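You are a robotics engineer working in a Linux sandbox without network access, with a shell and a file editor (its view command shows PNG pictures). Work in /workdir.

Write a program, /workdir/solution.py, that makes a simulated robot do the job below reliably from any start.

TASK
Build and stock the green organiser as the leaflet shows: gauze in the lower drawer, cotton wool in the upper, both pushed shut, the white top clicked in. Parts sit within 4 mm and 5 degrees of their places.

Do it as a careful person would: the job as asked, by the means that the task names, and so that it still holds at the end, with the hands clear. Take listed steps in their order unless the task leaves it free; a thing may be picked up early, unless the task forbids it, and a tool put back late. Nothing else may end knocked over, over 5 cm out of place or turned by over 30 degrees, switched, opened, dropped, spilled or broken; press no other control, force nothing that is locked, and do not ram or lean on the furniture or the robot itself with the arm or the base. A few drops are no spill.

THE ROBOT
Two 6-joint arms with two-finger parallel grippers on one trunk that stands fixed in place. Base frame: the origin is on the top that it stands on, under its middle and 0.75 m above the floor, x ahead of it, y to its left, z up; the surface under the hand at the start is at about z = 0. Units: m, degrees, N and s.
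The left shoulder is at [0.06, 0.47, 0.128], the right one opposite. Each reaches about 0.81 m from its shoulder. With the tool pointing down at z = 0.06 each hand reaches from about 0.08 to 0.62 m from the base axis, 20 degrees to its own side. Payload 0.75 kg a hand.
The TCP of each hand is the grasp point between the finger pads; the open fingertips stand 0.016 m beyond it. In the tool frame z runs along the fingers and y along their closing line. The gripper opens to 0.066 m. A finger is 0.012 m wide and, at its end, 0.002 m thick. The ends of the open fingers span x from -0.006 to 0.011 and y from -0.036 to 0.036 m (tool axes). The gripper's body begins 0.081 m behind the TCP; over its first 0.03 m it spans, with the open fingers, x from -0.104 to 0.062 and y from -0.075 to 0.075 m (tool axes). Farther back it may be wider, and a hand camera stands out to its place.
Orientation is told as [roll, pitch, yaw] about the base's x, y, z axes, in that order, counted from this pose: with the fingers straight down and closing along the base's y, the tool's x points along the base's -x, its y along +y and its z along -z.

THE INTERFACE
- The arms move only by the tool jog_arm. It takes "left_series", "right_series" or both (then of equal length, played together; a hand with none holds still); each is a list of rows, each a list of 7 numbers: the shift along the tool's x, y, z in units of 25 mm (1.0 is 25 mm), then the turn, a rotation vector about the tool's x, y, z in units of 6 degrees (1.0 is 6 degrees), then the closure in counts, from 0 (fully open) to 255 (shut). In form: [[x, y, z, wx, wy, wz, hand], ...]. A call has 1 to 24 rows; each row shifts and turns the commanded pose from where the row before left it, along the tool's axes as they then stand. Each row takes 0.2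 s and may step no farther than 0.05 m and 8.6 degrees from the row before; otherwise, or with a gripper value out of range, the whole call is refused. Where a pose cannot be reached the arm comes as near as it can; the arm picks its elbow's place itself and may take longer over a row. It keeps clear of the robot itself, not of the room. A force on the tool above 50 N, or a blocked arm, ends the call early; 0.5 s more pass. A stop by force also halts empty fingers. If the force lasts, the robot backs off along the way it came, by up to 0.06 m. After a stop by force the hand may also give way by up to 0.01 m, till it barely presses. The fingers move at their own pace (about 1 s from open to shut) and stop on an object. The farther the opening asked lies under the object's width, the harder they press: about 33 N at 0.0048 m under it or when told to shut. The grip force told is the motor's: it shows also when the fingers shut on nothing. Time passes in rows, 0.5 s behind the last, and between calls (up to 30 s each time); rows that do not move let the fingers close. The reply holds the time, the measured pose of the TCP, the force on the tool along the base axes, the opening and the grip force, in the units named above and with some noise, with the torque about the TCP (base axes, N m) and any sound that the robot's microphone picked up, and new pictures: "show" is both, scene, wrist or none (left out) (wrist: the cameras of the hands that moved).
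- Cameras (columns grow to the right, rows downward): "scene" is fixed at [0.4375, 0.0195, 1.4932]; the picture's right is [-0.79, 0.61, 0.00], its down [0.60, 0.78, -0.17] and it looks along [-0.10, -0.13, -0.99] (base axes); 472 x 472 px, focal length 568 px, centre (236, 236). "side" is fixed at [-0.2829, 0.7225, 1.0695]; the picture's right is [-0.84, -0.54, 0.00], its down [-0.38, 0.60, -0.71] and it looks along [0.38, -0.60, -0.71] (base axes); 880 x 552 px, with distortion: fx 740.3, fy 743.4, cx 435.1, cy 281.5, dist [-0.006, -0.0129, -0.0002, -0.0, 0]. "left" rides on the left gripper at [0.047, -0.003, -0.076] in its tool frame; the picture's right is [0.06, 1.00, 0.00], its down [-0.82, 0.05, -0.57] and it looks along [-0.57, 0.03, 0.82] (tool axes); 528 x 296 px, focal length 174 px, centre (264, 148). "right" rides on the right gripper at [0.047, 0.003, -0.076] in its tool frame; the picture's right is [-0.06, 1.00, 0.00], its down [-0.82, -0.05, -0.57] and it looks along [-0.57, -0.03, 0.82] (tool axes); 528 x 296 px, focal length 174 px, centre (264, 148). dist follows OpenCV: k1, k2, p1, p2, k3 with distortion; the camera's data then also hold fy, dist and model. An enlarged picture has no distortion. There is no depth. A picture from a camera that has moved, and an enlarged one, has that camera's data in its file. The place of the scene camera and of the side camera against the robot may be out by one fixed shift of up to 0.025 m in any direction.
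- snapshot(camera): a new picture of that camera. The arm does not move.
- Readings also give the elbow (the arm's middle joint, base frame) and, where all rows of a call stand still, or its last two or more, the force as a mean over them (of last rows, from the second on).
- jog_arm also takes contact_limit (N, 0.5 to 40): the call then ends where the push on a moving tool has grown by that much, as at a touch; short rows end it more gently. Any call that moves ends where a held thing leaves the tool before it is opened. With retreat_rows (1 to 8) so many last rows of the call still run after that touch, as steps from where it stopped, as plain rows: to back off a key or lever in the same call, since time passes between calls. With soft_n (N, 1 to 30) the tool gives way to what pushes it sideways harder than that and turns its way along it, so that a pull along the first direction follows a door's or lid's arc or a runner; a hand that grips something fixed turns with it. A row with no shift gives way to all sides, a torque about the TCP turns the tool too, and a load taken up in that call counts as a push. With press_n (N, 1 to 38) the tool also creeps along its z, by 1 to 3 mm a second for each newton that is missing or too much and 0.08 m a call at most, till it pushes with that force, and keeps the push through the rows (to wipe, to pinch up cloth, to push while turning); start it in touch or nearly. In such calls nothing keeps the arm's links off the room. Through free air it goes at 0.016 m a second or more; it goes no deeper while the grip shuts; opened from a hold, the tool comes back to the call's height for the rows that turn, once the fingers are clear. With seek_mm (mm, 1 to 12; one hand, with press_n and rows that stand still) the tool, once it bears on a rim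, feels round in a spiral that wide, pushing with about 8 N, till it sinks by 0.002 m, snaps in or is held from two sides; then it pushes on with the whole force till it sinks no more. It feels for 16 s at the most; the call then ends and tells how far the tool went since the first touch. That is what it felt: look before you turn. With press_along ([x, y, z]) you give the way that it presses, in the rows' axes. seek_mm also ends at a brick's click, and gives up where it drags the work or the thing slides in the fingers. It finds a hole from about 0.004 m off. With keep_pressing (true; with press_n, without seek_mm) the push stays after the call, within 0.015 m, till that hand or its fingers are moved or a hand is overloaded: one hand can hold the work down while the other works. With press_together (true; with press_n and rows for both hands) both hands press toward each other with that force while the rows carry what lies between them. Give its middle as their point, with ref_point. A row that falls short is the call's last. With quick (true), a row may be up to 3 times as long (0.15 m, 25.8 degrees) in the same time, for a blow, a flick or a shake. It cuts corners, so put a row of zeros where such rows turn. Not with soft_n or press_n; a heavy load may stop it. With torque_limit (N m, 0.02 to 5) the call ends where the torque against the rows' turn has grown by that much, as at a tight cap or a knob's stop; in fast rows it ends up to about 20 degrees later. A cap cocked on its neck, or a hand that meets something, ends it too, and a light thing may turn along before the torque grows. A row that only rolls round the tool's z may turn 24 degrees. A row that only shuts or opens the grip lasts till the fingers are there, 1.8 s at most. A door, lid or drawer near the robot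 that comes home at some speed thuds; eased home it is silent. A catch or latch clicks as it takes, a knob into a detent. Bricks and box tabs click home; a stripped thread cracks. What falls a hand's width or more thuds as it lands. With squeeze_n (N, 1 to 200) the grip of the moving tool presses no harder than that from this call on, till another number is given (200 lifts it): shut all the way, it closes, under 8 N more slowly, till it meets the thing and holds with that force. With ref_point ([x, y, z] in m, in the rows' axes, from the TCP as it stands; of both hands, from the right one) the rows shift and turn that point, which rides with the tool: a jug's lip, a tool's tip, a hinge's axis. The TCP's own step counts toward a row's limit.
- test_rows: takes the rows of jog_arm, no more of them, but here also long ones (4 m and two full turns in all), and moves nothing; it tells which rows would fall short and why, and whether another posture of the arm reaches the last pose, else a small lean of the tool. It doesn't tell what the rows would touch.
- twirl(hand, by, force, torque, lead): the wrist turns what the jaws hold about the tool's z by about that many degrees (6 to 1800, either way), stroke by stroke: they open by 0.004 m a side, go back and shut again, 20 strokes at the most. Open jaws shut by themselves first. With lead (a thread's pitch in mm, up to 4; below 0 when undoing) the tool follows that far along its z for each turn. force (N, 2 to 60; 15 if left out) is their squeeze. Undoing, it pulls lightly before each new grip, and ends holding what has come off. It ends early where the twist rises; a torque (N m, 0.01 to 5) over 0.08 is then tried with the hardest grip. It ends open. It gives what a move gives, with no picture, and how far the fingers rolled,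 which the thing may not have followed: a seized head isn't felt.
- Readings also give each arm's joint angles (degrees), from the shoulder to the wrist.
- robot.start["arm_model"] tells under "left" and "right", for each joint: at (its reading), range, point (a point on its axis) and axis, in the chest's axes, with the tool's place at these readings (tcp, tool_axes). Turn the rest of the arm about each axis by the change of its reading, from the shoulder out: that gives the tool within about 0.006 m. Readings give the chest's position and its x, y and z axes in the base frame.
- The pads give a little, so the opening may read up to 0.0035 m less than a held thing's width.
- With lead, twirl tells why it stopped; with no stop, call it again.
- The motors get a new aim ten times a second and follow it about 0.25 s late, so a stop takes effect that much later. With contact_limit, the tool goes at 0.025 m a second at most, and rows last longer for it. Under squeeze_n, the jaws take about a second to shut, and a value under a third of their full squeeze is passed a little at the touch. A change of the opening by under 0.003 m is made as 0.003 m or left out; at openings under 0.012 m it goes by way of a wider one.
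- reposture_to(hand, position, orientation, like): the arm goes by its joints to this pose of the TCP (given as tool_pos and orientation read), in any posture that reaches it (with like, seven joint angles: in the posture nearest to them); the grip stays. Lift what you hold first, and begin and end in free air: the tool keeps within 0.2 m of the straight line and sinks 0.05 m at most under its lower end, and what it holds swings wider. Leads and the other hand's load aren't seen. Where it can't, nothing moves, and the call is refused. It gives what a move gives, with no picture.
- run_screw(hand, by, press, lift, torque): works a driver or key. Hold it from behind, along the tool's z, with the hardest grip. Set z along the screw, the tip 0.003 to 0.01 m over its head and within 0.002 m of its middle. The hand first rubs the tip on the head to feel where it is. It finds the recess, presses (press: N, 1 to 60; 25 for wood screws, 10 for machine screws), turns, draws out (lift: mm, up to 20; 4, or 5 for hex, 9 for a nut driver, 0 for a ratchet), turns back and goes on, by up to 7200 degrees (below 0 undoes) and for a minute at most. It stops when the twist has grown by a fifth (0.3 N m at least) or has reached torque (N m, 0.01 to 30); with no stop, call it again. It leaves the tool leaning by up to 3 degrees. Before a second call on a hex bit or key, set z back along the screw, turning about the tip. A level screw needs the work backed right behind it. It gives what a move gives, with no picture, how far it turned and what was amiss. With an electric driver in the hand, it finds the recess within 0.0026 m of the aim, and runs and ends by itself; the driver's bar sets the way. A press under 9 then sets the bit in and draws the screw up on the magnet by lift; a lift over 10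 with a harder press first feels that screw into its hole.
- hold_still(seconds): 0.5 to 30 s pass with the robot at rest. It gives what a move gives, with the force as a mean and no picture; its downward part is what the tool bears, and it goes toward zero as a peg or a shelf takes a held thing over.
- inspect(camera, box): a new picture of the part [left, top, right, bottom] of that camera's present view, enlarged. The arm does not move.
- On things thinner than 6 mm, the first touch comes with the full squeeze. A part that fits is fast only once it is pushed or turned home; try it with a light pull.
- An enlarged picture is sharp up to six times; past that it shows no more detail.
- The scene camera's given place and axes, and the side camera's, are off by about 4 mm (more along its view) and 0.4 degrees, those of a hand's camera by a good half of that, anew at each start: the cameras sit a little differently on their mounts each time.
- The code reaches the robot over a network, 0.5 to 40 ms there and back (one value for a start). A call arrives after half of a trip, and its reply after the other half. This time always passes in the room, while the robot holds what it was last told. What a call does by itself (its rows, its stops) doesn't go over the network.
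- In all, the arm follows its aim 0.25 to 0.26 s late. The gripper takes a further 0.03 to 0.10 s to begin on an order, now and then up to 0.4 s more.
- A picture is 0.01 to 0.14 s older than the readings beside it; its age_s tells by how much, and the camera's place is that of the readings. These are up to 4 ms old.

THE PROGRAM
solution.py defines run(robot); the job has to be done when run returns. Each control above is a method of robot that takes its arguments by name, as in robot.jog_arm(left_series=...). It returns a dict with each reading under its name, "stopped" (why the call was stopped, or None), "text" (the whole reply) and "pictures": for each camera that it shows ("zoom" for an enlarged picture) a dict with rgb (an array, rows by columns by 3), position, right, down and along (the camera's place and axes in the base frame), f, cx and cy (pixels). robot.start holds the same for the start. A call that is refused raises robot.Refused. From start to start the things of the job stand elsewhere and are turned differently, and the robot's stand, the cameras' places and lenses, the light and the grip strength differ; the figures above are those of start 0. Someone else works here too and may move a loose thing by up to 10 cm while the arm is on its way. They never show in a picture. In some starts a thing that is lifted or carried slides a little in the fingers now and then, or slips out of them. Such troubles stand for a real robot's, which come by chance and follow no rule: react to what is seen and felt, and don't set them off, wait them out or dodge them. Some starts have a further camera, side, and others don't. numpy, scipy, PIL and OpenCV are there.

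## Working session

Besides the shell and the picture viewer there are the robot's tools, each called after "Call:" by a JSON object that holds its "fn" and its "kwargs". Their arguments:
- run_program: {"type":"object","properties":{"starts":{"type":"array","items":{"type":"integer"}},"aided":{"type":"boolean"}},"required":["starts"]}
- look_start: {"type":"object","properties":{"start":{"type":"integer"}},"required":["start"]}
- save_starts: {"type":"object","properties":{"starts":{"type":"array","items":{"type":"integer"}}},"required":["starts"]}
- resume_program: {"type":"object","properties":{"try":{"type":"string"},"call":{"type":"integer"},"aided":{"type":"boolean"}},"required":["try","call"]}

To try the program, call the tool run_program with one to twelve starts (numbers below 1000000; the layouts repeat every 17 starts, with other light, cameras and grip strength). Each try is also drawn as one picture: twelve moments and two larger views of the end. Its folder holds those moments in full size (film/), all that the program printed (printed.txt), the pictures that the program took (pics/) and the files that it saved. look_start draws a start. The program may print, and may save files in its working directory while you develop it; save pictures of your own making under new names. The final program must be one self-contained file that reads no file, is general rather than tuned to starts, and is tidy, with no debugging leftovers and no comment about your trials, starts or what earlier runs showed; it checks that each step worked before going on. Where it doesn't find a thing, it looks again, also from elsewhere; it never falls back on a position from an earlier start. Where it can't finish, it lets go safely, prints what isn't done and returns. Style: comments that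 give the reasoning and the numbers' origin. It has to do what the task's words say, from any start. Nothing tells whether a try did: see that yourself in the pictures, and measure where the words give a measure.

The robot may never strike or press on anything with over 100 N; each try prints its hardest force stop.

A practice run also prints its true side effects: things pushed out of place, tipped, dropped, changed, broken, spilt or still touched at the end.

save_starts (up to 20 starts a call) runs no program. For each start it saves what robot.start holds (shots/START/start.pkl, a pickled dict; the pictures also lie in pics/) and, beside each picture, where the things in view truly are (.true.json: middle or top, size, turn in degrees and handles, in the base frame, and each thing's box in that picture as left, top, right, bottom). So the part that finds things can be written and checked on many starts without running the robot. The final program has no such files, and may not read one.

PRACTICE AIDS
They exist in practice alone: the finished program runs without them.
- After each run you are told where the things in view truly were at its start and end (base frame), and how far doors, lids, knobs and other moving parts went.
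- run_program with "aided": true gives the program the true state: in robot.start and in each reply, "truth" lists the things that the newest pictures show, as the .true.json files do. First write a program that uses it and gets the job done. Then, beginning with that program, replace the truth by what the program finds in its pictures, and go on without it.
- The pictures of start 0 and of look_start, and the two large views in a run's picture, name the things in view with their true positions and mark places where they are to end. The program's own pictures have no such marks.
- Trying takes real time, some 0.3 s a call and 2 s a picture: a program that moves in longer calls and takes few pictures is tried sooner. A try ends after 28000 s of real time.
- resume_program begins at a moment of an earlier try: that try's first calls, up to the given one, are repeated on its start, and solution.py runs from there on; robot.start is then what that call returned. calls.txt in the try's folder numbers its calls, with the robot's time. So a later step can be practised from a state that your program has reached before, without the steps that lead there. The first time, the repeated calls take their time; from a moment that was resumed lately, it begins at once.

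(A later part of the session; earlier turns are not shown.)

```bash
cd /workdir && wc src/* && cat src/m_jobs.py
```

```text
   119    367   2898 src/a_geometry.py
   175   1068   9114 src/b_shapes.py
   153   1353   8756 src/c_models.py
   258   1788  14027 src/d_vision.py
   102    850   5857 src/e_body.py
    65    403   3000 src/f_world.py
   315   1818  15736 src/g_arm.py
   138    818   7268 src/h_bench.py
   122    824   7236 src/i_watch.py
   192   1178  10638 src/k_survey.py
   334   2022  17555 src/m_jobs.py
   234   1238   9833 src/n_parts.py
    38    192   1870 src/z_main.py
  2245  13919 113788 total


# --------------------------------------------------------------------------------------
# Taking a thing and putting it in its place
# --------------------------------------------------------------------------------------

LIFT = shift(z=26 * MM)          # clears the boards and the rack's pegs
BACK = shift(z=-35 * MM)         # along the tool: takes the fingertips off what they held
SHUT_TIPS = box((-6 * MM, 6 * MM), (-2.4 * MM, 2.4 * MM), (TIP,))
AWKWARD = 10                     # a plan that costs more strains the arm or the grip
FINGER_POINTS = box((-0.02, 0.02), (-0.02, 0.02), (0,))


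def rate(arm, costs, tools, stages, enough=40):
    """Adds to each option's cost the strain and the tightness of its row of tool poses; infinite if it won't do.
    A stage is a slice of the rows, with the hand and the obstacles that it has to clear there.
    The options are tried in the order of their promise, till enough good ones are found."""
    rated = np.full(len(costs), np.inf)
    if not len(costs):
        return rated
    q = arm.chain.joints(np.array(tools))
    promise = costs + arm.strain(q).max(1)
    promise[np.abs(np.diff(q, axis=1)).max((1, 2)) > 60 * DEG] = np.inf
    order = np.argsort(promise)[:np.isfinite(promise).sum()]
    for first in range(0, len(order), 30):
        if np.isfinite(rated).sum() < enough:
            batch = order[first:first + 30]
            rated[batch] = promise[batch]
            for part, hand, obstacles in stages:
                if len(batch):
                    room = arm.clearance(q[batch, part].reshape(-1, 6), hand, obstacles).reshape(len(batch), -1).min(1)
                    rated[batch] += np.where(room < 0.8 * MM, np.inf, 2 * (1 - room / FREE) ** 2)
                    batch = batch[np.isfinite(rated[batch])]
    return rated


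def cheapest(options, limit=np.inf):
    """The rest of the option whose first item, its cost, is least."""
    cost, *rest = min(options, key=lambda option: option[0], default=[np.inf])
    if cost >= limit:
        raise Setback("no arm can get there")
    return rest


class Job:
    """Subclasses give the grasps and the ways. A way is a row of the thing's poses in the shell:
    in free air, hovering just before it enters, at the entrance, and on to where it is let go."""

    opening, release = 28 * MM, 16 * MM   # of the fingers, to take the thing and to let it go
    squeeze = 200                         # N; 200 is no limit
    thin = True                           # whether it is held by a thin wall
    turns = HALF_TURNS                    # that leave the thing as it is
    slants = (30, 58)                     # of the watching camera, in degrees from straight down
    allowed = (0.6, 0.6, 1.5)             # mm along the shell's axes by which the thing may miss before it enters
    play = ((3, 2), (9, 6))               # mm and degrees by which it settles when let go: as a rule, and at worst

    def __init__(self, bench, thing):
        self.bench, self.shell, self.thing = bench, bench.shell, thing
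        self.arm = self.grasp = self.way = self.watch = self.shell_corners = None
        self.cramped = False              # whether the thing lies under the shelf or nearly so
        self.failed = []                  # grasps that have been tried in vain

    # ---- planning

    def pinches(self, edge, depth, yaw=0, cost=0.0, tilts=range(-60, 61, 10), leans=(0,)):
        """Costs and tool poses (thing's frame) with the fingertips `depth` beyond a point of its upper edge.
        A tilt keeps the pads flat on the thing; a lean does not."""
        return [(cost + (tilt / 50) ** 2 + (lean / 7) ** 2, self.thing.at(*edge) @ turn(EZ, yaw * DEG) @ turn(EX, lean * DEG)
                 @ turn(EY, tilt * DEG) @ DOWN @ flip @ shift(z=depth - TIP)) for tilt in tilts for lean in leans for flip in HALF_TURNS]

    def settled(self, grasp):
        """A thin wall turns till it lies flat between the pads."""
        closing = grasp[:3, 1]
        return pose(grasp[:3, 3], rot(np.cross(closing, closing.round())) @ grasp[:3, :3]) if self.thin else grasp

    def leading_points(self):
        """The corners of what enters first (thing's frame)."""
        low, high = self.thing.solids.low, self.thing.solids.high
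        return box((low[0], high[0]), (low[1], high[1]), (0, min(high[2], 25 * MM)))

    def taking(self, arm, grasp):
        tool = self.thing.pose @ grasp
        depth = self.shell.corners[:, 2].max() - self.thing.corners[:, 2].min() if self.bench.in_shell(self.thing) else 0
        # Under the shelf the elbow has no room to rise, so there the thing is lifted slantwise, the way the hand came.
        lift = shift(*tool[:2, 2] * BACK[2, 3] * self.cramped, max(LIFT[2, 3], depth + 10 * MM))
        return [arm.chain.eased(tool @ BACK), tool, arm.chain.eased(lift @ tool)]

    def putting(self, arm, grasp, way):
        above = shift(z=max(0, self.shell.solids.high[2] + 18 * MM - way[0][2, 3])) @ way[0]
        tools = self.shell.pose @ np.array([above, *way]) @ grasp
        return [*map(arm.chain.eased, tools[:2]), *tools[2:], arm.chain.eased(tools[-1] @ BACK)]

    def misgiving(self, grasp):
        """What speaks against a grasp as the thing lies. The pads should close along a level line, or they would
        tip it; near the shelf, the hand should come from the open side; and what has failed may fail again."""
        tool = inverse(self.bench.workplace) @ self.thing.pose @ grasp
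        return 10 * tool[2, 1] ** 2 + 4 * (0.8 + tool[1, 2]) * self.cramped + sum(4 * (grasp[:3, 2] @ other[:3, 2] > 0.9) for other in self.failed)

    def open_ways(self, obstacles):
        near = [body for body in self.bench.loose + self.bench.boards if body in obstacles]
        return [(cost, np.array(way) @ symmetry) for cost, way in self.ways()
                if not any(meet(body, self.thing.placed(self.shell.pose @ T)) for body in near for T in way) for symmetry in self.turns]

    def options(self, arm, grasps, ways, obstacles):
        pairs = [(cost + more, grasp, way) for cost, grasp in grasps if cost < np.inf for more, way in ways]
        costs = rate(arm, [pair[0] for pair in pairs], [self.putting(arm, self.settled(grasp), way) for _, grasp, way in pairs],
                     [(slice(None), Hand(self.release), obstacles)], 80)
        return [(cost, arm, *pair[1:]) for cost, pair in zip(costs, pairs)]

    def plan(self, limit=np.inf, ignored=()):
        """Chooses the arm, the grasp and the way. Returns the bodies that they will fill."""
        bench, thing = self.bench, self.thing
        table, *obstacles = [body for body in bench.bodies(but=thing) if body not in ignored]
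        ways = self.open_ways(obstacles)
        self.cramped = apply(inverse(bench.workplace), thing.centre)[1] < 60 * MM and thing.shape in HANDLING
        costs, grasps = zip(*[(cost + self.misgiving(grasp), grasp) for cost, grasp in self.grasps()])
        options = []
        for arm in bench.arms:
            rated = rate(arm, costs, [self.taking(arm, grasp) for grasp in grasps],
                         [(slice(2), Hand(self.opening), [table, thing, *bench.boards]),
                          (slice(3), Hand(self.opening), [body for body in obstacles if body not in bench.boards])], 150)
            options += self.options(arm, zip(rated, grasps), ways, [table, *obstacles])
        self.arm, self.grasp, self.way = cheapest(options, limit)
        postures = self.arm.chain.joints(np.array(self.taking(self.arm, self.grasp) + self.putting(self.arm, self.settled(self.grasp), self.way)))
        return self.arm.bodies(postures, Hand(self.opening)) + [thing.placed(self.shell.pose @ T) for T in self.way]

    def make_room(self):
        """Plans; if need be it first moves what is in the way, or brings the thing to where both arms reach."""
        try:
            self.plan(AWKWARD)
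        except Setback:
            others = [thing for thing in self.bench.loose if thing is not self.thing and thing.shape in HANDLING]
            try:
                needed = self.plan(AWKWARD, others)
                movers = [thing for thing in others if any(meet(thing, body) for body in needed)]
            except Setback:
                needed, movers = [], [self.thing] * (self.thing.shape in HANDLING)
            for thing in movers:
                SetAside(HANDLING[thing.shape](self.bench, thing), needed).do()
            self.plan()

    # ---- taking

    def sight(self, reach):
        thing = self.thing
        view = self.bench.look(self.arm, thing.corners, 15 * MM)
        fit = locate(view, thing, doubt((4, 4, 2), (1, 1, 2), about=thing.solids.middle), reach)
        if fit.match < 0.35:
            self.bench.lose(thing)
            raise Setback(f"the {thing.name} is not where it was")
        thing.pose = fit.pose

    def take(self):
        arm, thing = self.arm, self.thing
        thing.haunts = [thing.pose]
        self.failed.append(self.grasp)
        above = [arm.chain.eased(thing.pose @ self.grasp @ shift(z=-back)) for back in (0.11, 0.085, 0.06, 0.035, 0)]
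        above = arm.chain.joints(np.array(above))
        arm.other.give_way(arm.bodies(above, Hand(), 25 * MM))
        free = arm.is_free(above, arm.obstacles(), Hand()) & (arm.strain(above) < np.inf)
        if free[:3].any():
            arm.travel(above[free.argmax()])
            arm.set_opening(FULL_OPENING)
        else:
            arm.set_opening(self.opening)
            arm.travel(above[3])
        self.sight(30)
        arm.set_opening(self.opening)
        arm.glide(self.taking(arm, self.grasp)[0], speed=0.1)
        self.sight(0)
        before, goal, lifted = self.taking(arm, self.grasp)
        arm.steer(before, FINGER_POINTS, goal[:3, :3] / (3 * MM, 1.5 * MM, 5 * MM))
        with arm.venture():
            arm.glide(goal)
            arm.steer(goal, FINGER_POINTS, goal[:3, :3] / (2 * MM, 1 * MM, 1.5 * MM))
            arm.set_opening(0, squeeze_n=self.squeeze)
            if not (EMPTY < arm.hand.opening < 4.5 * MM if self.thin else arm.hand.opening > 14 * MM):
                arm.set_opening(self.opening)
                raise Setback(f"the fingers did not shut on the {thing.name} alone")
        # The pads centre and square the thing; what the hand missed by in their plane stays.
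        miss = numbers(inverse(goal) @ arm.tool) * (1, 0, 1, 0, 1, 0)
        arm.hand.load, arm.hand.grip = thing, inverse(self.settled(self.grasp) @ small(miss))
        arm.glide(lifted @ inverse(goal) @ arm.tool, speed=0.04)
        self.failed.pop()

    # ---- putting

    def tool_for(self, place):
        return self.shell.pose @ place @ inverse(self.arm.hand.grip)

    def misses(self, place, points=None):
        """By how much points of the thing (else the leading ones) miss a place, along the shell's axes."""
        points = self.leading_points() if points is None else points
        return apply(inverse(self.shell.pose) @ self.thing.pose, points) - apply(place, points)

    @property
    def gauge(self):
        return self.shell.pose[:3, :3] / self.allowed / MM

    def measure(self, shell_only=False):
        self.watch.measure(shell_only)
        if np.abs(self.shell.corners - self.shell_corners).max() > 18 * MM:
            raise Setback("the shell has moved")

    def bring_over(self):
        """Chooses the way anew for the grip as it is, and takes the thing to above it. Returns the way's postures."""
        arm, obstacles = self.arm, self.bench.bodies(but=self.thing)
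        _, grasp, self.way = cheapest(self.options(arm, [(0, inverse(arm.hand.grip))], self.open_ways(obstacles), obstacles))
        postures = arm.chain.joints(np.array(self.putting(arm, grasp, self.way)))
        arm.other.give_way(arm.bodies(postures, arm.hand, 15 * MM))
        arm.travel(postures[0])
        return postures

    def carry(self):
        postures = self.bring_over()
        self.shell_corners, self.thing.haunts = self.shell.corners, [self.shell.pose @ self.home]
        self.watch = Watch(self, self.shell.pose @ self.way[2], [postures[3], *postures], self.leading_points(), self.gauge)
        if sweep(*postures[:2]) > 10 * MM:
            self.measure(shell_only=True)
            self.arm.glide(self.arm.chain.eased(self.tool_for(self.way[0])), speed=0.1)
        self.measure()

    def steer_to(self, place, slack=1):
        self.arm.steer(self.tool_for(place), apply(self.arm.hand.grip, self.leading_points()), self.gauge / slack)

    def hover(self):
        """Brings the thing to the second pose of its way, as the cameras see it."""
        place = self.way[1]
        for slack in (3, 1, 1):
            if np.abs(self.misses(place)).max() > 3 * MM:
                self.steer_to(place, slack)
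                self.measure()
        self.steer_to(place)

    def advance(self, places):
        """Goes through the poses and tells whether the thing has followed. If it snags, it is stirred while it is pushed on."""
        across = unit(np.cross(places[-1][:3, 3] - self.way[1][:3, 3], EX))
        stirs = [pose(2 * MM * (math.cos(k * math.pi / 2) * EX + math.sin(k * math.pi / 2) * across)) @ places[-1] for k in range(7)]
        for path in (places, [*stirs, places[-1]]):
            self.arm.glide(*map(self.tool_for, path), speed=0.02, in_air=False)
            self.measure()
            if np.abs(self.misses(places[-1])).max() < 3.5 * MM:
                return True
        return False

    def enter(self, *steps):
        for _ in range(4):
            self.hover()
            before = self.arm.tool
            with self.arm.venture():
                if all(self.advance(places) for places in steps):
                    return
            self.arm.glide(before, speed=0.03, in_air=False)
            self.measure()
        raise Setback(f"the {self.thing.name} does not go in")

    def leave(self, place=None):
        arm = self.arm
        if place is not None:
            arm.glide(self.tool_for(place), speed=0.04, in_air=False)
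        arm.hand.load = None
        arm.set_opening(self.release)
        arm.glide(arm.chain.eased(arm.tool @ BACK), in_air=False)

    def reach_for(self, point, stroke, lean):
        """Brings shut fingertips before a point (mm) of the thing, to push it by a stroke (shell's frame).
        The fingers had best point along `lean`. Returns the tool's pose at the touch."""
        bench, thing, axes = self.bench, self.thing, self.shell.pose[:3, :3]
        along, options = unit(axes @ stroke), []

        def tools(hand):
            touch = pose((thing.pose @ thing.at(*point))[:3, 3]) @ hand
            return [LIFT @ pose(-15 * MM * along) @ touch, pose(-8 * MM * along) @ touch, touch, pose(axes @ stroke) @ touch]

        costs, hands = [], []
        for tilt, bearing, spin in itertools.product(range(4, 61, 8), range(0, 360, 20), range(0, 360, 45)):
            hand = turn(EZ, bearing * DEG) @ turn(EX, tilt * DEG) @ DOWN @ turn(EZ, spin * DEG)
            tips, aslant = apply(hand, SHUT_TIPS), math.acos(hand[:3, 2] @ unit(axes @ lean))
            if aslant < 45 * DEG and hand[:3, 2] @ along > 0.4:
                costs.append((aslant / (35 * DEG)) ** 2)
                hands.append(pose(-tips[tips @ along > (tips @ along).max() - 1 * MM].mean(0)) @ hand)
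        stages = [(slice(4), Hand(0), bench.bodies(but=thing)), (slice(2), Hand(0), [thing])]
        for arm in bench.arms:
            options += zip(rate(arm, costs, [tools(hand) for hand in hands], stages), itertools.repeat(arm), hands)
        self.arm, hand = arm, _ = cheapest(options)
        postures = arm.chain.joints(np.array(tools(hand)))
        arm.other.give_way(arm.bodies(postures, Hand(0), 10 * MM))
        arm.set_opening(0, squeeze_n=200)
        arm.travel(postures[0])
        self.shell_corners = self.shell.corners
        self.watch = Watch(self, self.shell.pose @ self.home, [postures[2], *postures], thing.solids.bounds, np.eye(3))
        self.measure()
        _, before, touch, _ = tools(hand)
        arm.glide(before)
        arm.steer(before, [TIP * EZ], np.eye(3) / (2 * MM))
        return touch

    # ---- the whole

    def offset(self):
        """How far the thing's corners lie from home at most, along each of the shell's axes (mm)."""
        return min((np.abs(self.misses(self.home @ T, self.thing.solids.bounds)).max(0) for T in self.turns), key=norm) / MM

    def is_home(self):
        return norm(self.offset()) < 3.2   # leaves some of the 4 mm for the cameras' error

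    def needs_push(self):
        return False

    def do(self):
        bench, in_doubt, setbacks = self.bench, True, []
        for _ in range(16):
            try:
                if in_doubt:
                    roll_call(bench)
                in_doubt = False
                if self.thing in bench.lost or self.shell in bench.lost:
                    break
                if bench.holds(self.thing):
                    self.put()
                elif self.is_home():
                    return
                elif self.needs_push():
                    self.push()
                else:
                    self.make_room()
                    self.take()
            except Setback as setback:
                print(f"{self.thing.name}: {setback}")
                in_doubt = True
                setbacks.append(str(setback))
                if setbacks.count(str(setback)) > 3:
                    break
        raise Setback(f"the {self.thing.name} could not be {'found' if self.thing in bench.lost else 'put in its place'}")
```

```bash
cd /workdir && cat src/n_parts.py src/z_main.py
```

```text
# --------------------------------------------------------------------------------------
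# How each kind of part is handled
# --------------------------------------------------------------------------------------

class DividerJob(Job):
    def __init__(self, bench, thing, divider):
        super().__init__(bench, thing)
        self.divider = divider
        self.home = self.place(FLOOR)
        self.allowed = (0.6, 1.2, 1.2) if divider.grooves else (1.2, 0.5, 1.2)

    def grasps(self):
        # The fingers are some 22 mm wide where they cross the edge, and must keep off the grooves.
        spots = {0: (-8, 0, 8), 1: (-34, -22, 22, 34), 2: (-46, 0, 46)}[len(self.divider.grooves)]
        return [grasp for x in spots for depth, cost in ((20 * MM, 0), (14 * MM, 0.4))
                for grasp in self.pinches((x, 0, self.divider.height), depth, 0, cost + abs(x) / 80, range(-48, 49, 6), (-8, -4, 0, 4, 8))]

    def place(self, z, toward_wall=0.0):
        x, y, yaw = self.divider.seat
        return self.shell.at(*((x, y) + np.array(self.divider.wall) * toward_wall), z) @ turn(EZ, yaw * DEG)

    def ways(self):
        edge, place = self.divider.edge, self.place
        return [(0, [place(RIM + 18 if any(self.divider.wall) else edge + 30, -8), place(edge + 4, -2.5), place(edge + 2.5, 1),
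                     place(edge - 7, 0.8), place(self.divider.mouth - 10), place(FLOOR)])]

    def put(self):
        self.carry()
        way = self.way
        self.enter(*([way[2:4], way[4:5]] if self.divider.grooves else [way[2:5]]))
        self.leave(way[5])
        self.measure()


class DrawerJob(Job):
    opening, release = 32 * MM, 22 * MM
    turns = (np.eye(4),)
    slants = (45, 72)
    allowed = (0.6, 1.5, 0.8)
    play = (((0.6, 3, 0.7), (1, 0.3, 0.5)), ((0, 25, 0), 0))   # in its slot it can only slide

    def __init__(self, bench, thing, sill=FLOOR):
        super().__init__(bench, thing)
        self.sill = sill
        self.home = self.place(2 * DRAWER_Y, 0)

    def grasps(self):
        return [grasp for side in (-1, 1) for y in (-50, -35, -20, -5)
                for grasp in self.pinches((side * (DRAWER_X - 0.95), y, DRAWER_Z), 24 * MM, 90, abs(y) / 100, leans=(-12, -6, 0, 6, 12))]

    def leading_points(self):
        return box((-DRAWER_X, DRAWER_X), (DRAWER_Y - 30, DRAWER_Y), (0, DRAWER_Z)) * MM * self.thing.scale

    def place(self, depth, rise):
        """The drawer with its back end `depth` inside the shell."""
        return self.shell.at(BAY_X, -76 - DRAWER_Y + depth, self.sill + rise)

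    def ways(self):
        # The slot is only 3 to 4 mm higher than the drawer. Coming in on a downward slope, it slips
        # in even if it first meets the slot's lintel. The upper one stays up only with its middle well in.
        rise, depths = (0, (50, 70, 90)) if self.sill == FLOOR else (0.7, (90, 100))
        return [((100 - depth) / 200, [self.place(-14, 26), self.place(-3.5, rise + 4.2), self.place(6, 0),
                                       self.place(14, 0), self.place(depth, 0)]) for depth in depths]

    def put(self):
        self.carry()
        self.enter(self.way[2:4])
        self.leave(self.way[4])
        self.measure()

    def needs_push(self):
        across, out, up = np.abs(self.misses(self.home)).max(0) / MM
        return across < 6 and up < 5 and out < 135

    def push(self):
        def rest():
            return -self.misses(self.home)[:, 1].mean()

        touch = self.reach_for((0, -DRAWER_Y - 12, 21), EY * max(rest(), MM), EY - EZ)
        along = self.shell.pose[:3, 1]
        # The arm is soft and the shell light: 4 mm more press it shut and shift the shell by next to nothing.
        shut = pose(along * (rest() + 4 * MM)) @ touch
        self.arm.glide(shut, speed=0.03, in_air=False)
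        self.thing.pose = self.shell.pose @ self.home
        self.arm.glide(pose(-20 * MM * along) @ shut, LIFT @ pose(-30 * MM * along) @ shut, in_air=False)
        self.measure()


class StockJob(Job):
    opening, thin = FULL_OPENING, False
    squeeze = 5                           # cartons and soft things are marked from about 7 N on
    slants = (15, 50)
    allowed = (1.0, 2.0, 2.5)

    def __init__(self, bench, thing, sill=FLOOR):
        super().__init__(bench, thing)
        self.release = 2 * thing.solids.high[0] + 5 * MM
        self.home = self.shell.at(BAY_X, -1.3, sill + 1.8)

    def grasps(self):
        height = self.thing.shape.high[2] / MM
        return [grasp for y in range(-30, 31, 10)
                for grasp in self.pinches((0, y, 0.42 * height), 0, 90, abs(y) / 20, leans=(-12, -6, 0, 6, 12))]

    def ways(self):
        return [((z - 60) / 8, [self.shell.at(BAY_X, -1.3, height) for height in (RIM + 18, RIM + 4, RIM - 10, z)]) for z in range(60, 84, 3)]

    def put(self):
        self.carry()
        self.hover()
        self.leave(self.way[-1])
        self.arm.set_opening(FULL_OPENING)
        self.thing.pose = self.shell.pose @ self.home
        self.measure()

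    def is_home(self):
        return (self.offset() < (20, 40, 12)).all()   # anywhere on the drawer's floor


class BottleJob(Job):
    opening, release, thin = 54 * MM, 46 * MM, False
    turns = [turn(EZ, angle * DEG) for angle in range(0, 360, 30)]
    allowed = (0.8, 0.8, 2.0)

    def __init__(self, bench, thing):
        super().__init__(bench, thing)
        self.home = self.shell.at((TRAY_X + PLATE + TRAY_RIGHT) / 2, BACK_ROW, FLOOR)

    def grasps(self):
        """By the cap; a lying bottle also by its body, though only to stand it up."""
        if self.thing.pose[2, 2] > 0.7:
            return [grasp for yaw in range(0, 180, 30) for grasp in self.pinches((0, 0, 102), 9 * MM, yaw, 0, range(-75, 76, 15))]
        up = math.atan2(self.thing.pose[2, 1], self.thing.pose[2, 0]) / DEG
        return [(cost / 4, grasp) for aside in (-20, -10, 0, 10, 20) for z in (12, 35, 60)
                for cost, grasp in self.pinches((0, 0, z), 7 * MM, up + aside, abs(z - 45) / 10, range(30, 151, 6), range(-24, 25, 12))]

    def leading_points(self):
        return np.outer((0, self.thing.solids.high[2]), EZ)

    def ways(self):
        return [(0, [self.shell.at(z=z) @ self.home for z in (RIM + 18, 72, 48, 2)])]

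    def put(self):
        self.carry()
        self.enter(self.way[2:4])
        self.steer_to(self.way[3])
        self.leave()
        self.measure()

    def offset(self):
        return np.abs(self.misses(self.home)).max(0) / MM


class TopJob(Job):
    opening = 20 * MM
    slants = (40, 65)

    def __init__(self, bench, thing):
        super().__init__(bench, thing)
        self.home, self.presses, self.clicked = self.shell.at(BAY_X, 0, LEDGE), 0, False

    def grasps(self):
        """By the rib or by a wall. A tilted fingertip dips in with its corner, so it need not go as deep."""
        spots = [(x, 0, 0) for x in (-22, 0, 22)]
        spots += [(side * (TOP_X - 1.25), y, 90) for side in (-1, 1) for y in (-54, -46, -22, 22, 46, 54)]
        spots += [(x, side * (TOP_Y - 1.25), 0) for side in (-1, 1) for x in (-22, 0, 22)]
        return [grasp for x, y, yaw in spots for depth, tilts in ((10, range(-42, 43, 7)), (4, (-60, -56, -52, -47, 47, 52, 56, 60)))
                for grasp in self.pinches((x, y, TOP_Z), depth * MM * self.thing.scale, yaw, math.hypot(x, y) / 50, tilts, range(-18, 19, 6))]

    def ways(self):
        return [(0, [self.shell.at(BAY_X, 0, z) for z in (RIM + 18, RIM + 3.5, RIM - 5)])]

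    def put(self):
        self.carry()
        self.enter(self.way[2:])
        self.leave(self.way[2])
        self.measure()

    def is_home(self):
        return self.clicked and super().is_home()

    def needs_push(self):
        return (self.offset() < (3, 3, 8)).all()

    def push(self):
        touch = self.reach_for((0, 20 * (-1) ** self.presses, 3), -5 * MM * EZ, -EZ)
        arm = self.arm
        self.presses += 1
        with arm.venture():
            arm.glide(shift(z=-3 * MM) @ touch, speed=0.02, in_air=False)
            self.clicked = any("heard" in arm.press(-newtons * EZ)["text"] for newtons in (14, 24, 34)) or self.clicked
        arm.glide(shift(z=45 * MM) @ touch, in_air=False)
        self.measure()


class SetAside(Job):
    """Puts a thing down on the table between the arms, out of the needed space."""

    turns = (np.eye(4),)

    def __init__(self, job, needed):
        super().__init__(job.bench, job.thing)
        self.grasps, self.opening, self.release, self.squeeze = job.grasps, job.opening, job.opening, job.squeeze
        self.thin, self.arm, self.needed, self.done = job.thin, job.arm, needed, False

    def ways(self):
        bench, thing = self.bench, self.thing
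        keep_off = bench.bodies(but=thing)[1:] + self.needed
        spots = sorted(itertools.product(np.arange(0.06, 0.3, 0.02), np.arange(-0.3, 0.1, 0.02)), key=lambda xy: math.dist(xy, (0.18, -0.05)))
        ways = []
        for cost, rest in enumerate(RESTS[thing.shape]):
            places = (level(x, y, bench.table, bench.random.uniform(-math.pi, math.pi)) @ scaled(rest, thing.scale)
                      for x, y in spots for _ in range(3))
            free = (T for T in places if not any(meet(thing.placed(T), body, 30 * MM) for body in keep_off))
            ways += [(4 * cost, inverse(self.shell.pose) @ [LIFT @ T, T]) for T in itertools.islice(free, 24)]
        return ways

    def make_room(self):
        self.plan()

    def put(self):
        self.bring_over()
        self.arm.glide(self.arm.chain.eased(self.tool_for(self.way[0])), speed=0.1)
        self.arm.glide(self.tool_for(self.way[1]), speed=0.03)
        self.leave()
        self.done = True

    def is_home(self):
        return self.done


HANDLING = {DRAWER: DrawerJob, GAUZE: StockJob, COTTON: StockJob, BOTTLE: BottleJob, TOP: TopJob}


# --------------------------------------------------------------------------------------
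# The whole job
# --------------------------------------------------------------------------------------

def list_jobs(bench):
    """Finds all parts and returns the leaflet's steps, in its order."""
    shell = bench.shell
    kit = (("dividers' board", RACK), ("drawer", DRAWER), ("drawer", DRAWER), ("gauze", GAUZE), ("cotton wool", COTTON),
           ("top", TOP), ("bottle", BOTTLE))
    rack, *drawers, gauze, cotton, top, bottle = bench.lost = [Thing(name, shape, pose(), shell.scale) for name, shape in kit]
    roll_call(bench)
    if bench.lost:
        raise Setback("not found: " + ", ".join(thing.name for thing in bench.lost))
    # The drawers are alike. The one that stands nearer to the slots goes first, so that it is out of the way.
    lower, upper = sorted(drawers, key=lambda drawer: norm(drawer.centre - (shell.pose @ shell.at(BAY_X, -160))[:3, 3]))
    lower.name, upper.name = "lower drawer", "upper drawer"
    return [*(DividerJob(bench, thing, divider) for thing, divider in zip(unpack(bench, rack), DIVIDERS)),
            DrawerJob(bench, lower), StockJob(bench, gauze), DrawerJob(bench, upper, RAIL), StockJob(bench, cotton, RAIL),
            BottleJob(bench, bottle), TopJob(bench, top)]


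def run(robot):
    bench, jobs = Bench(robot), []
    try:
        get_bearings(bench)
        jobs = list_jobs(bench)
        while jobs:
            jobs[0].do()
            jobs.pop(0)
        print("The organiser is built and stocked.")
    except (Setback, robot.Refused) as setback:
        print(f"Stopped, {setback}. Not done: {', '.join(job.thing.name for job in jobs) or 'all steps'}.")
    with suppress(Setback, robot.Refused):
        if jobs and bench.holds(jobs[0].thing):
            SetAside(jobs[0], []).do()
        clear_view(bench)
```

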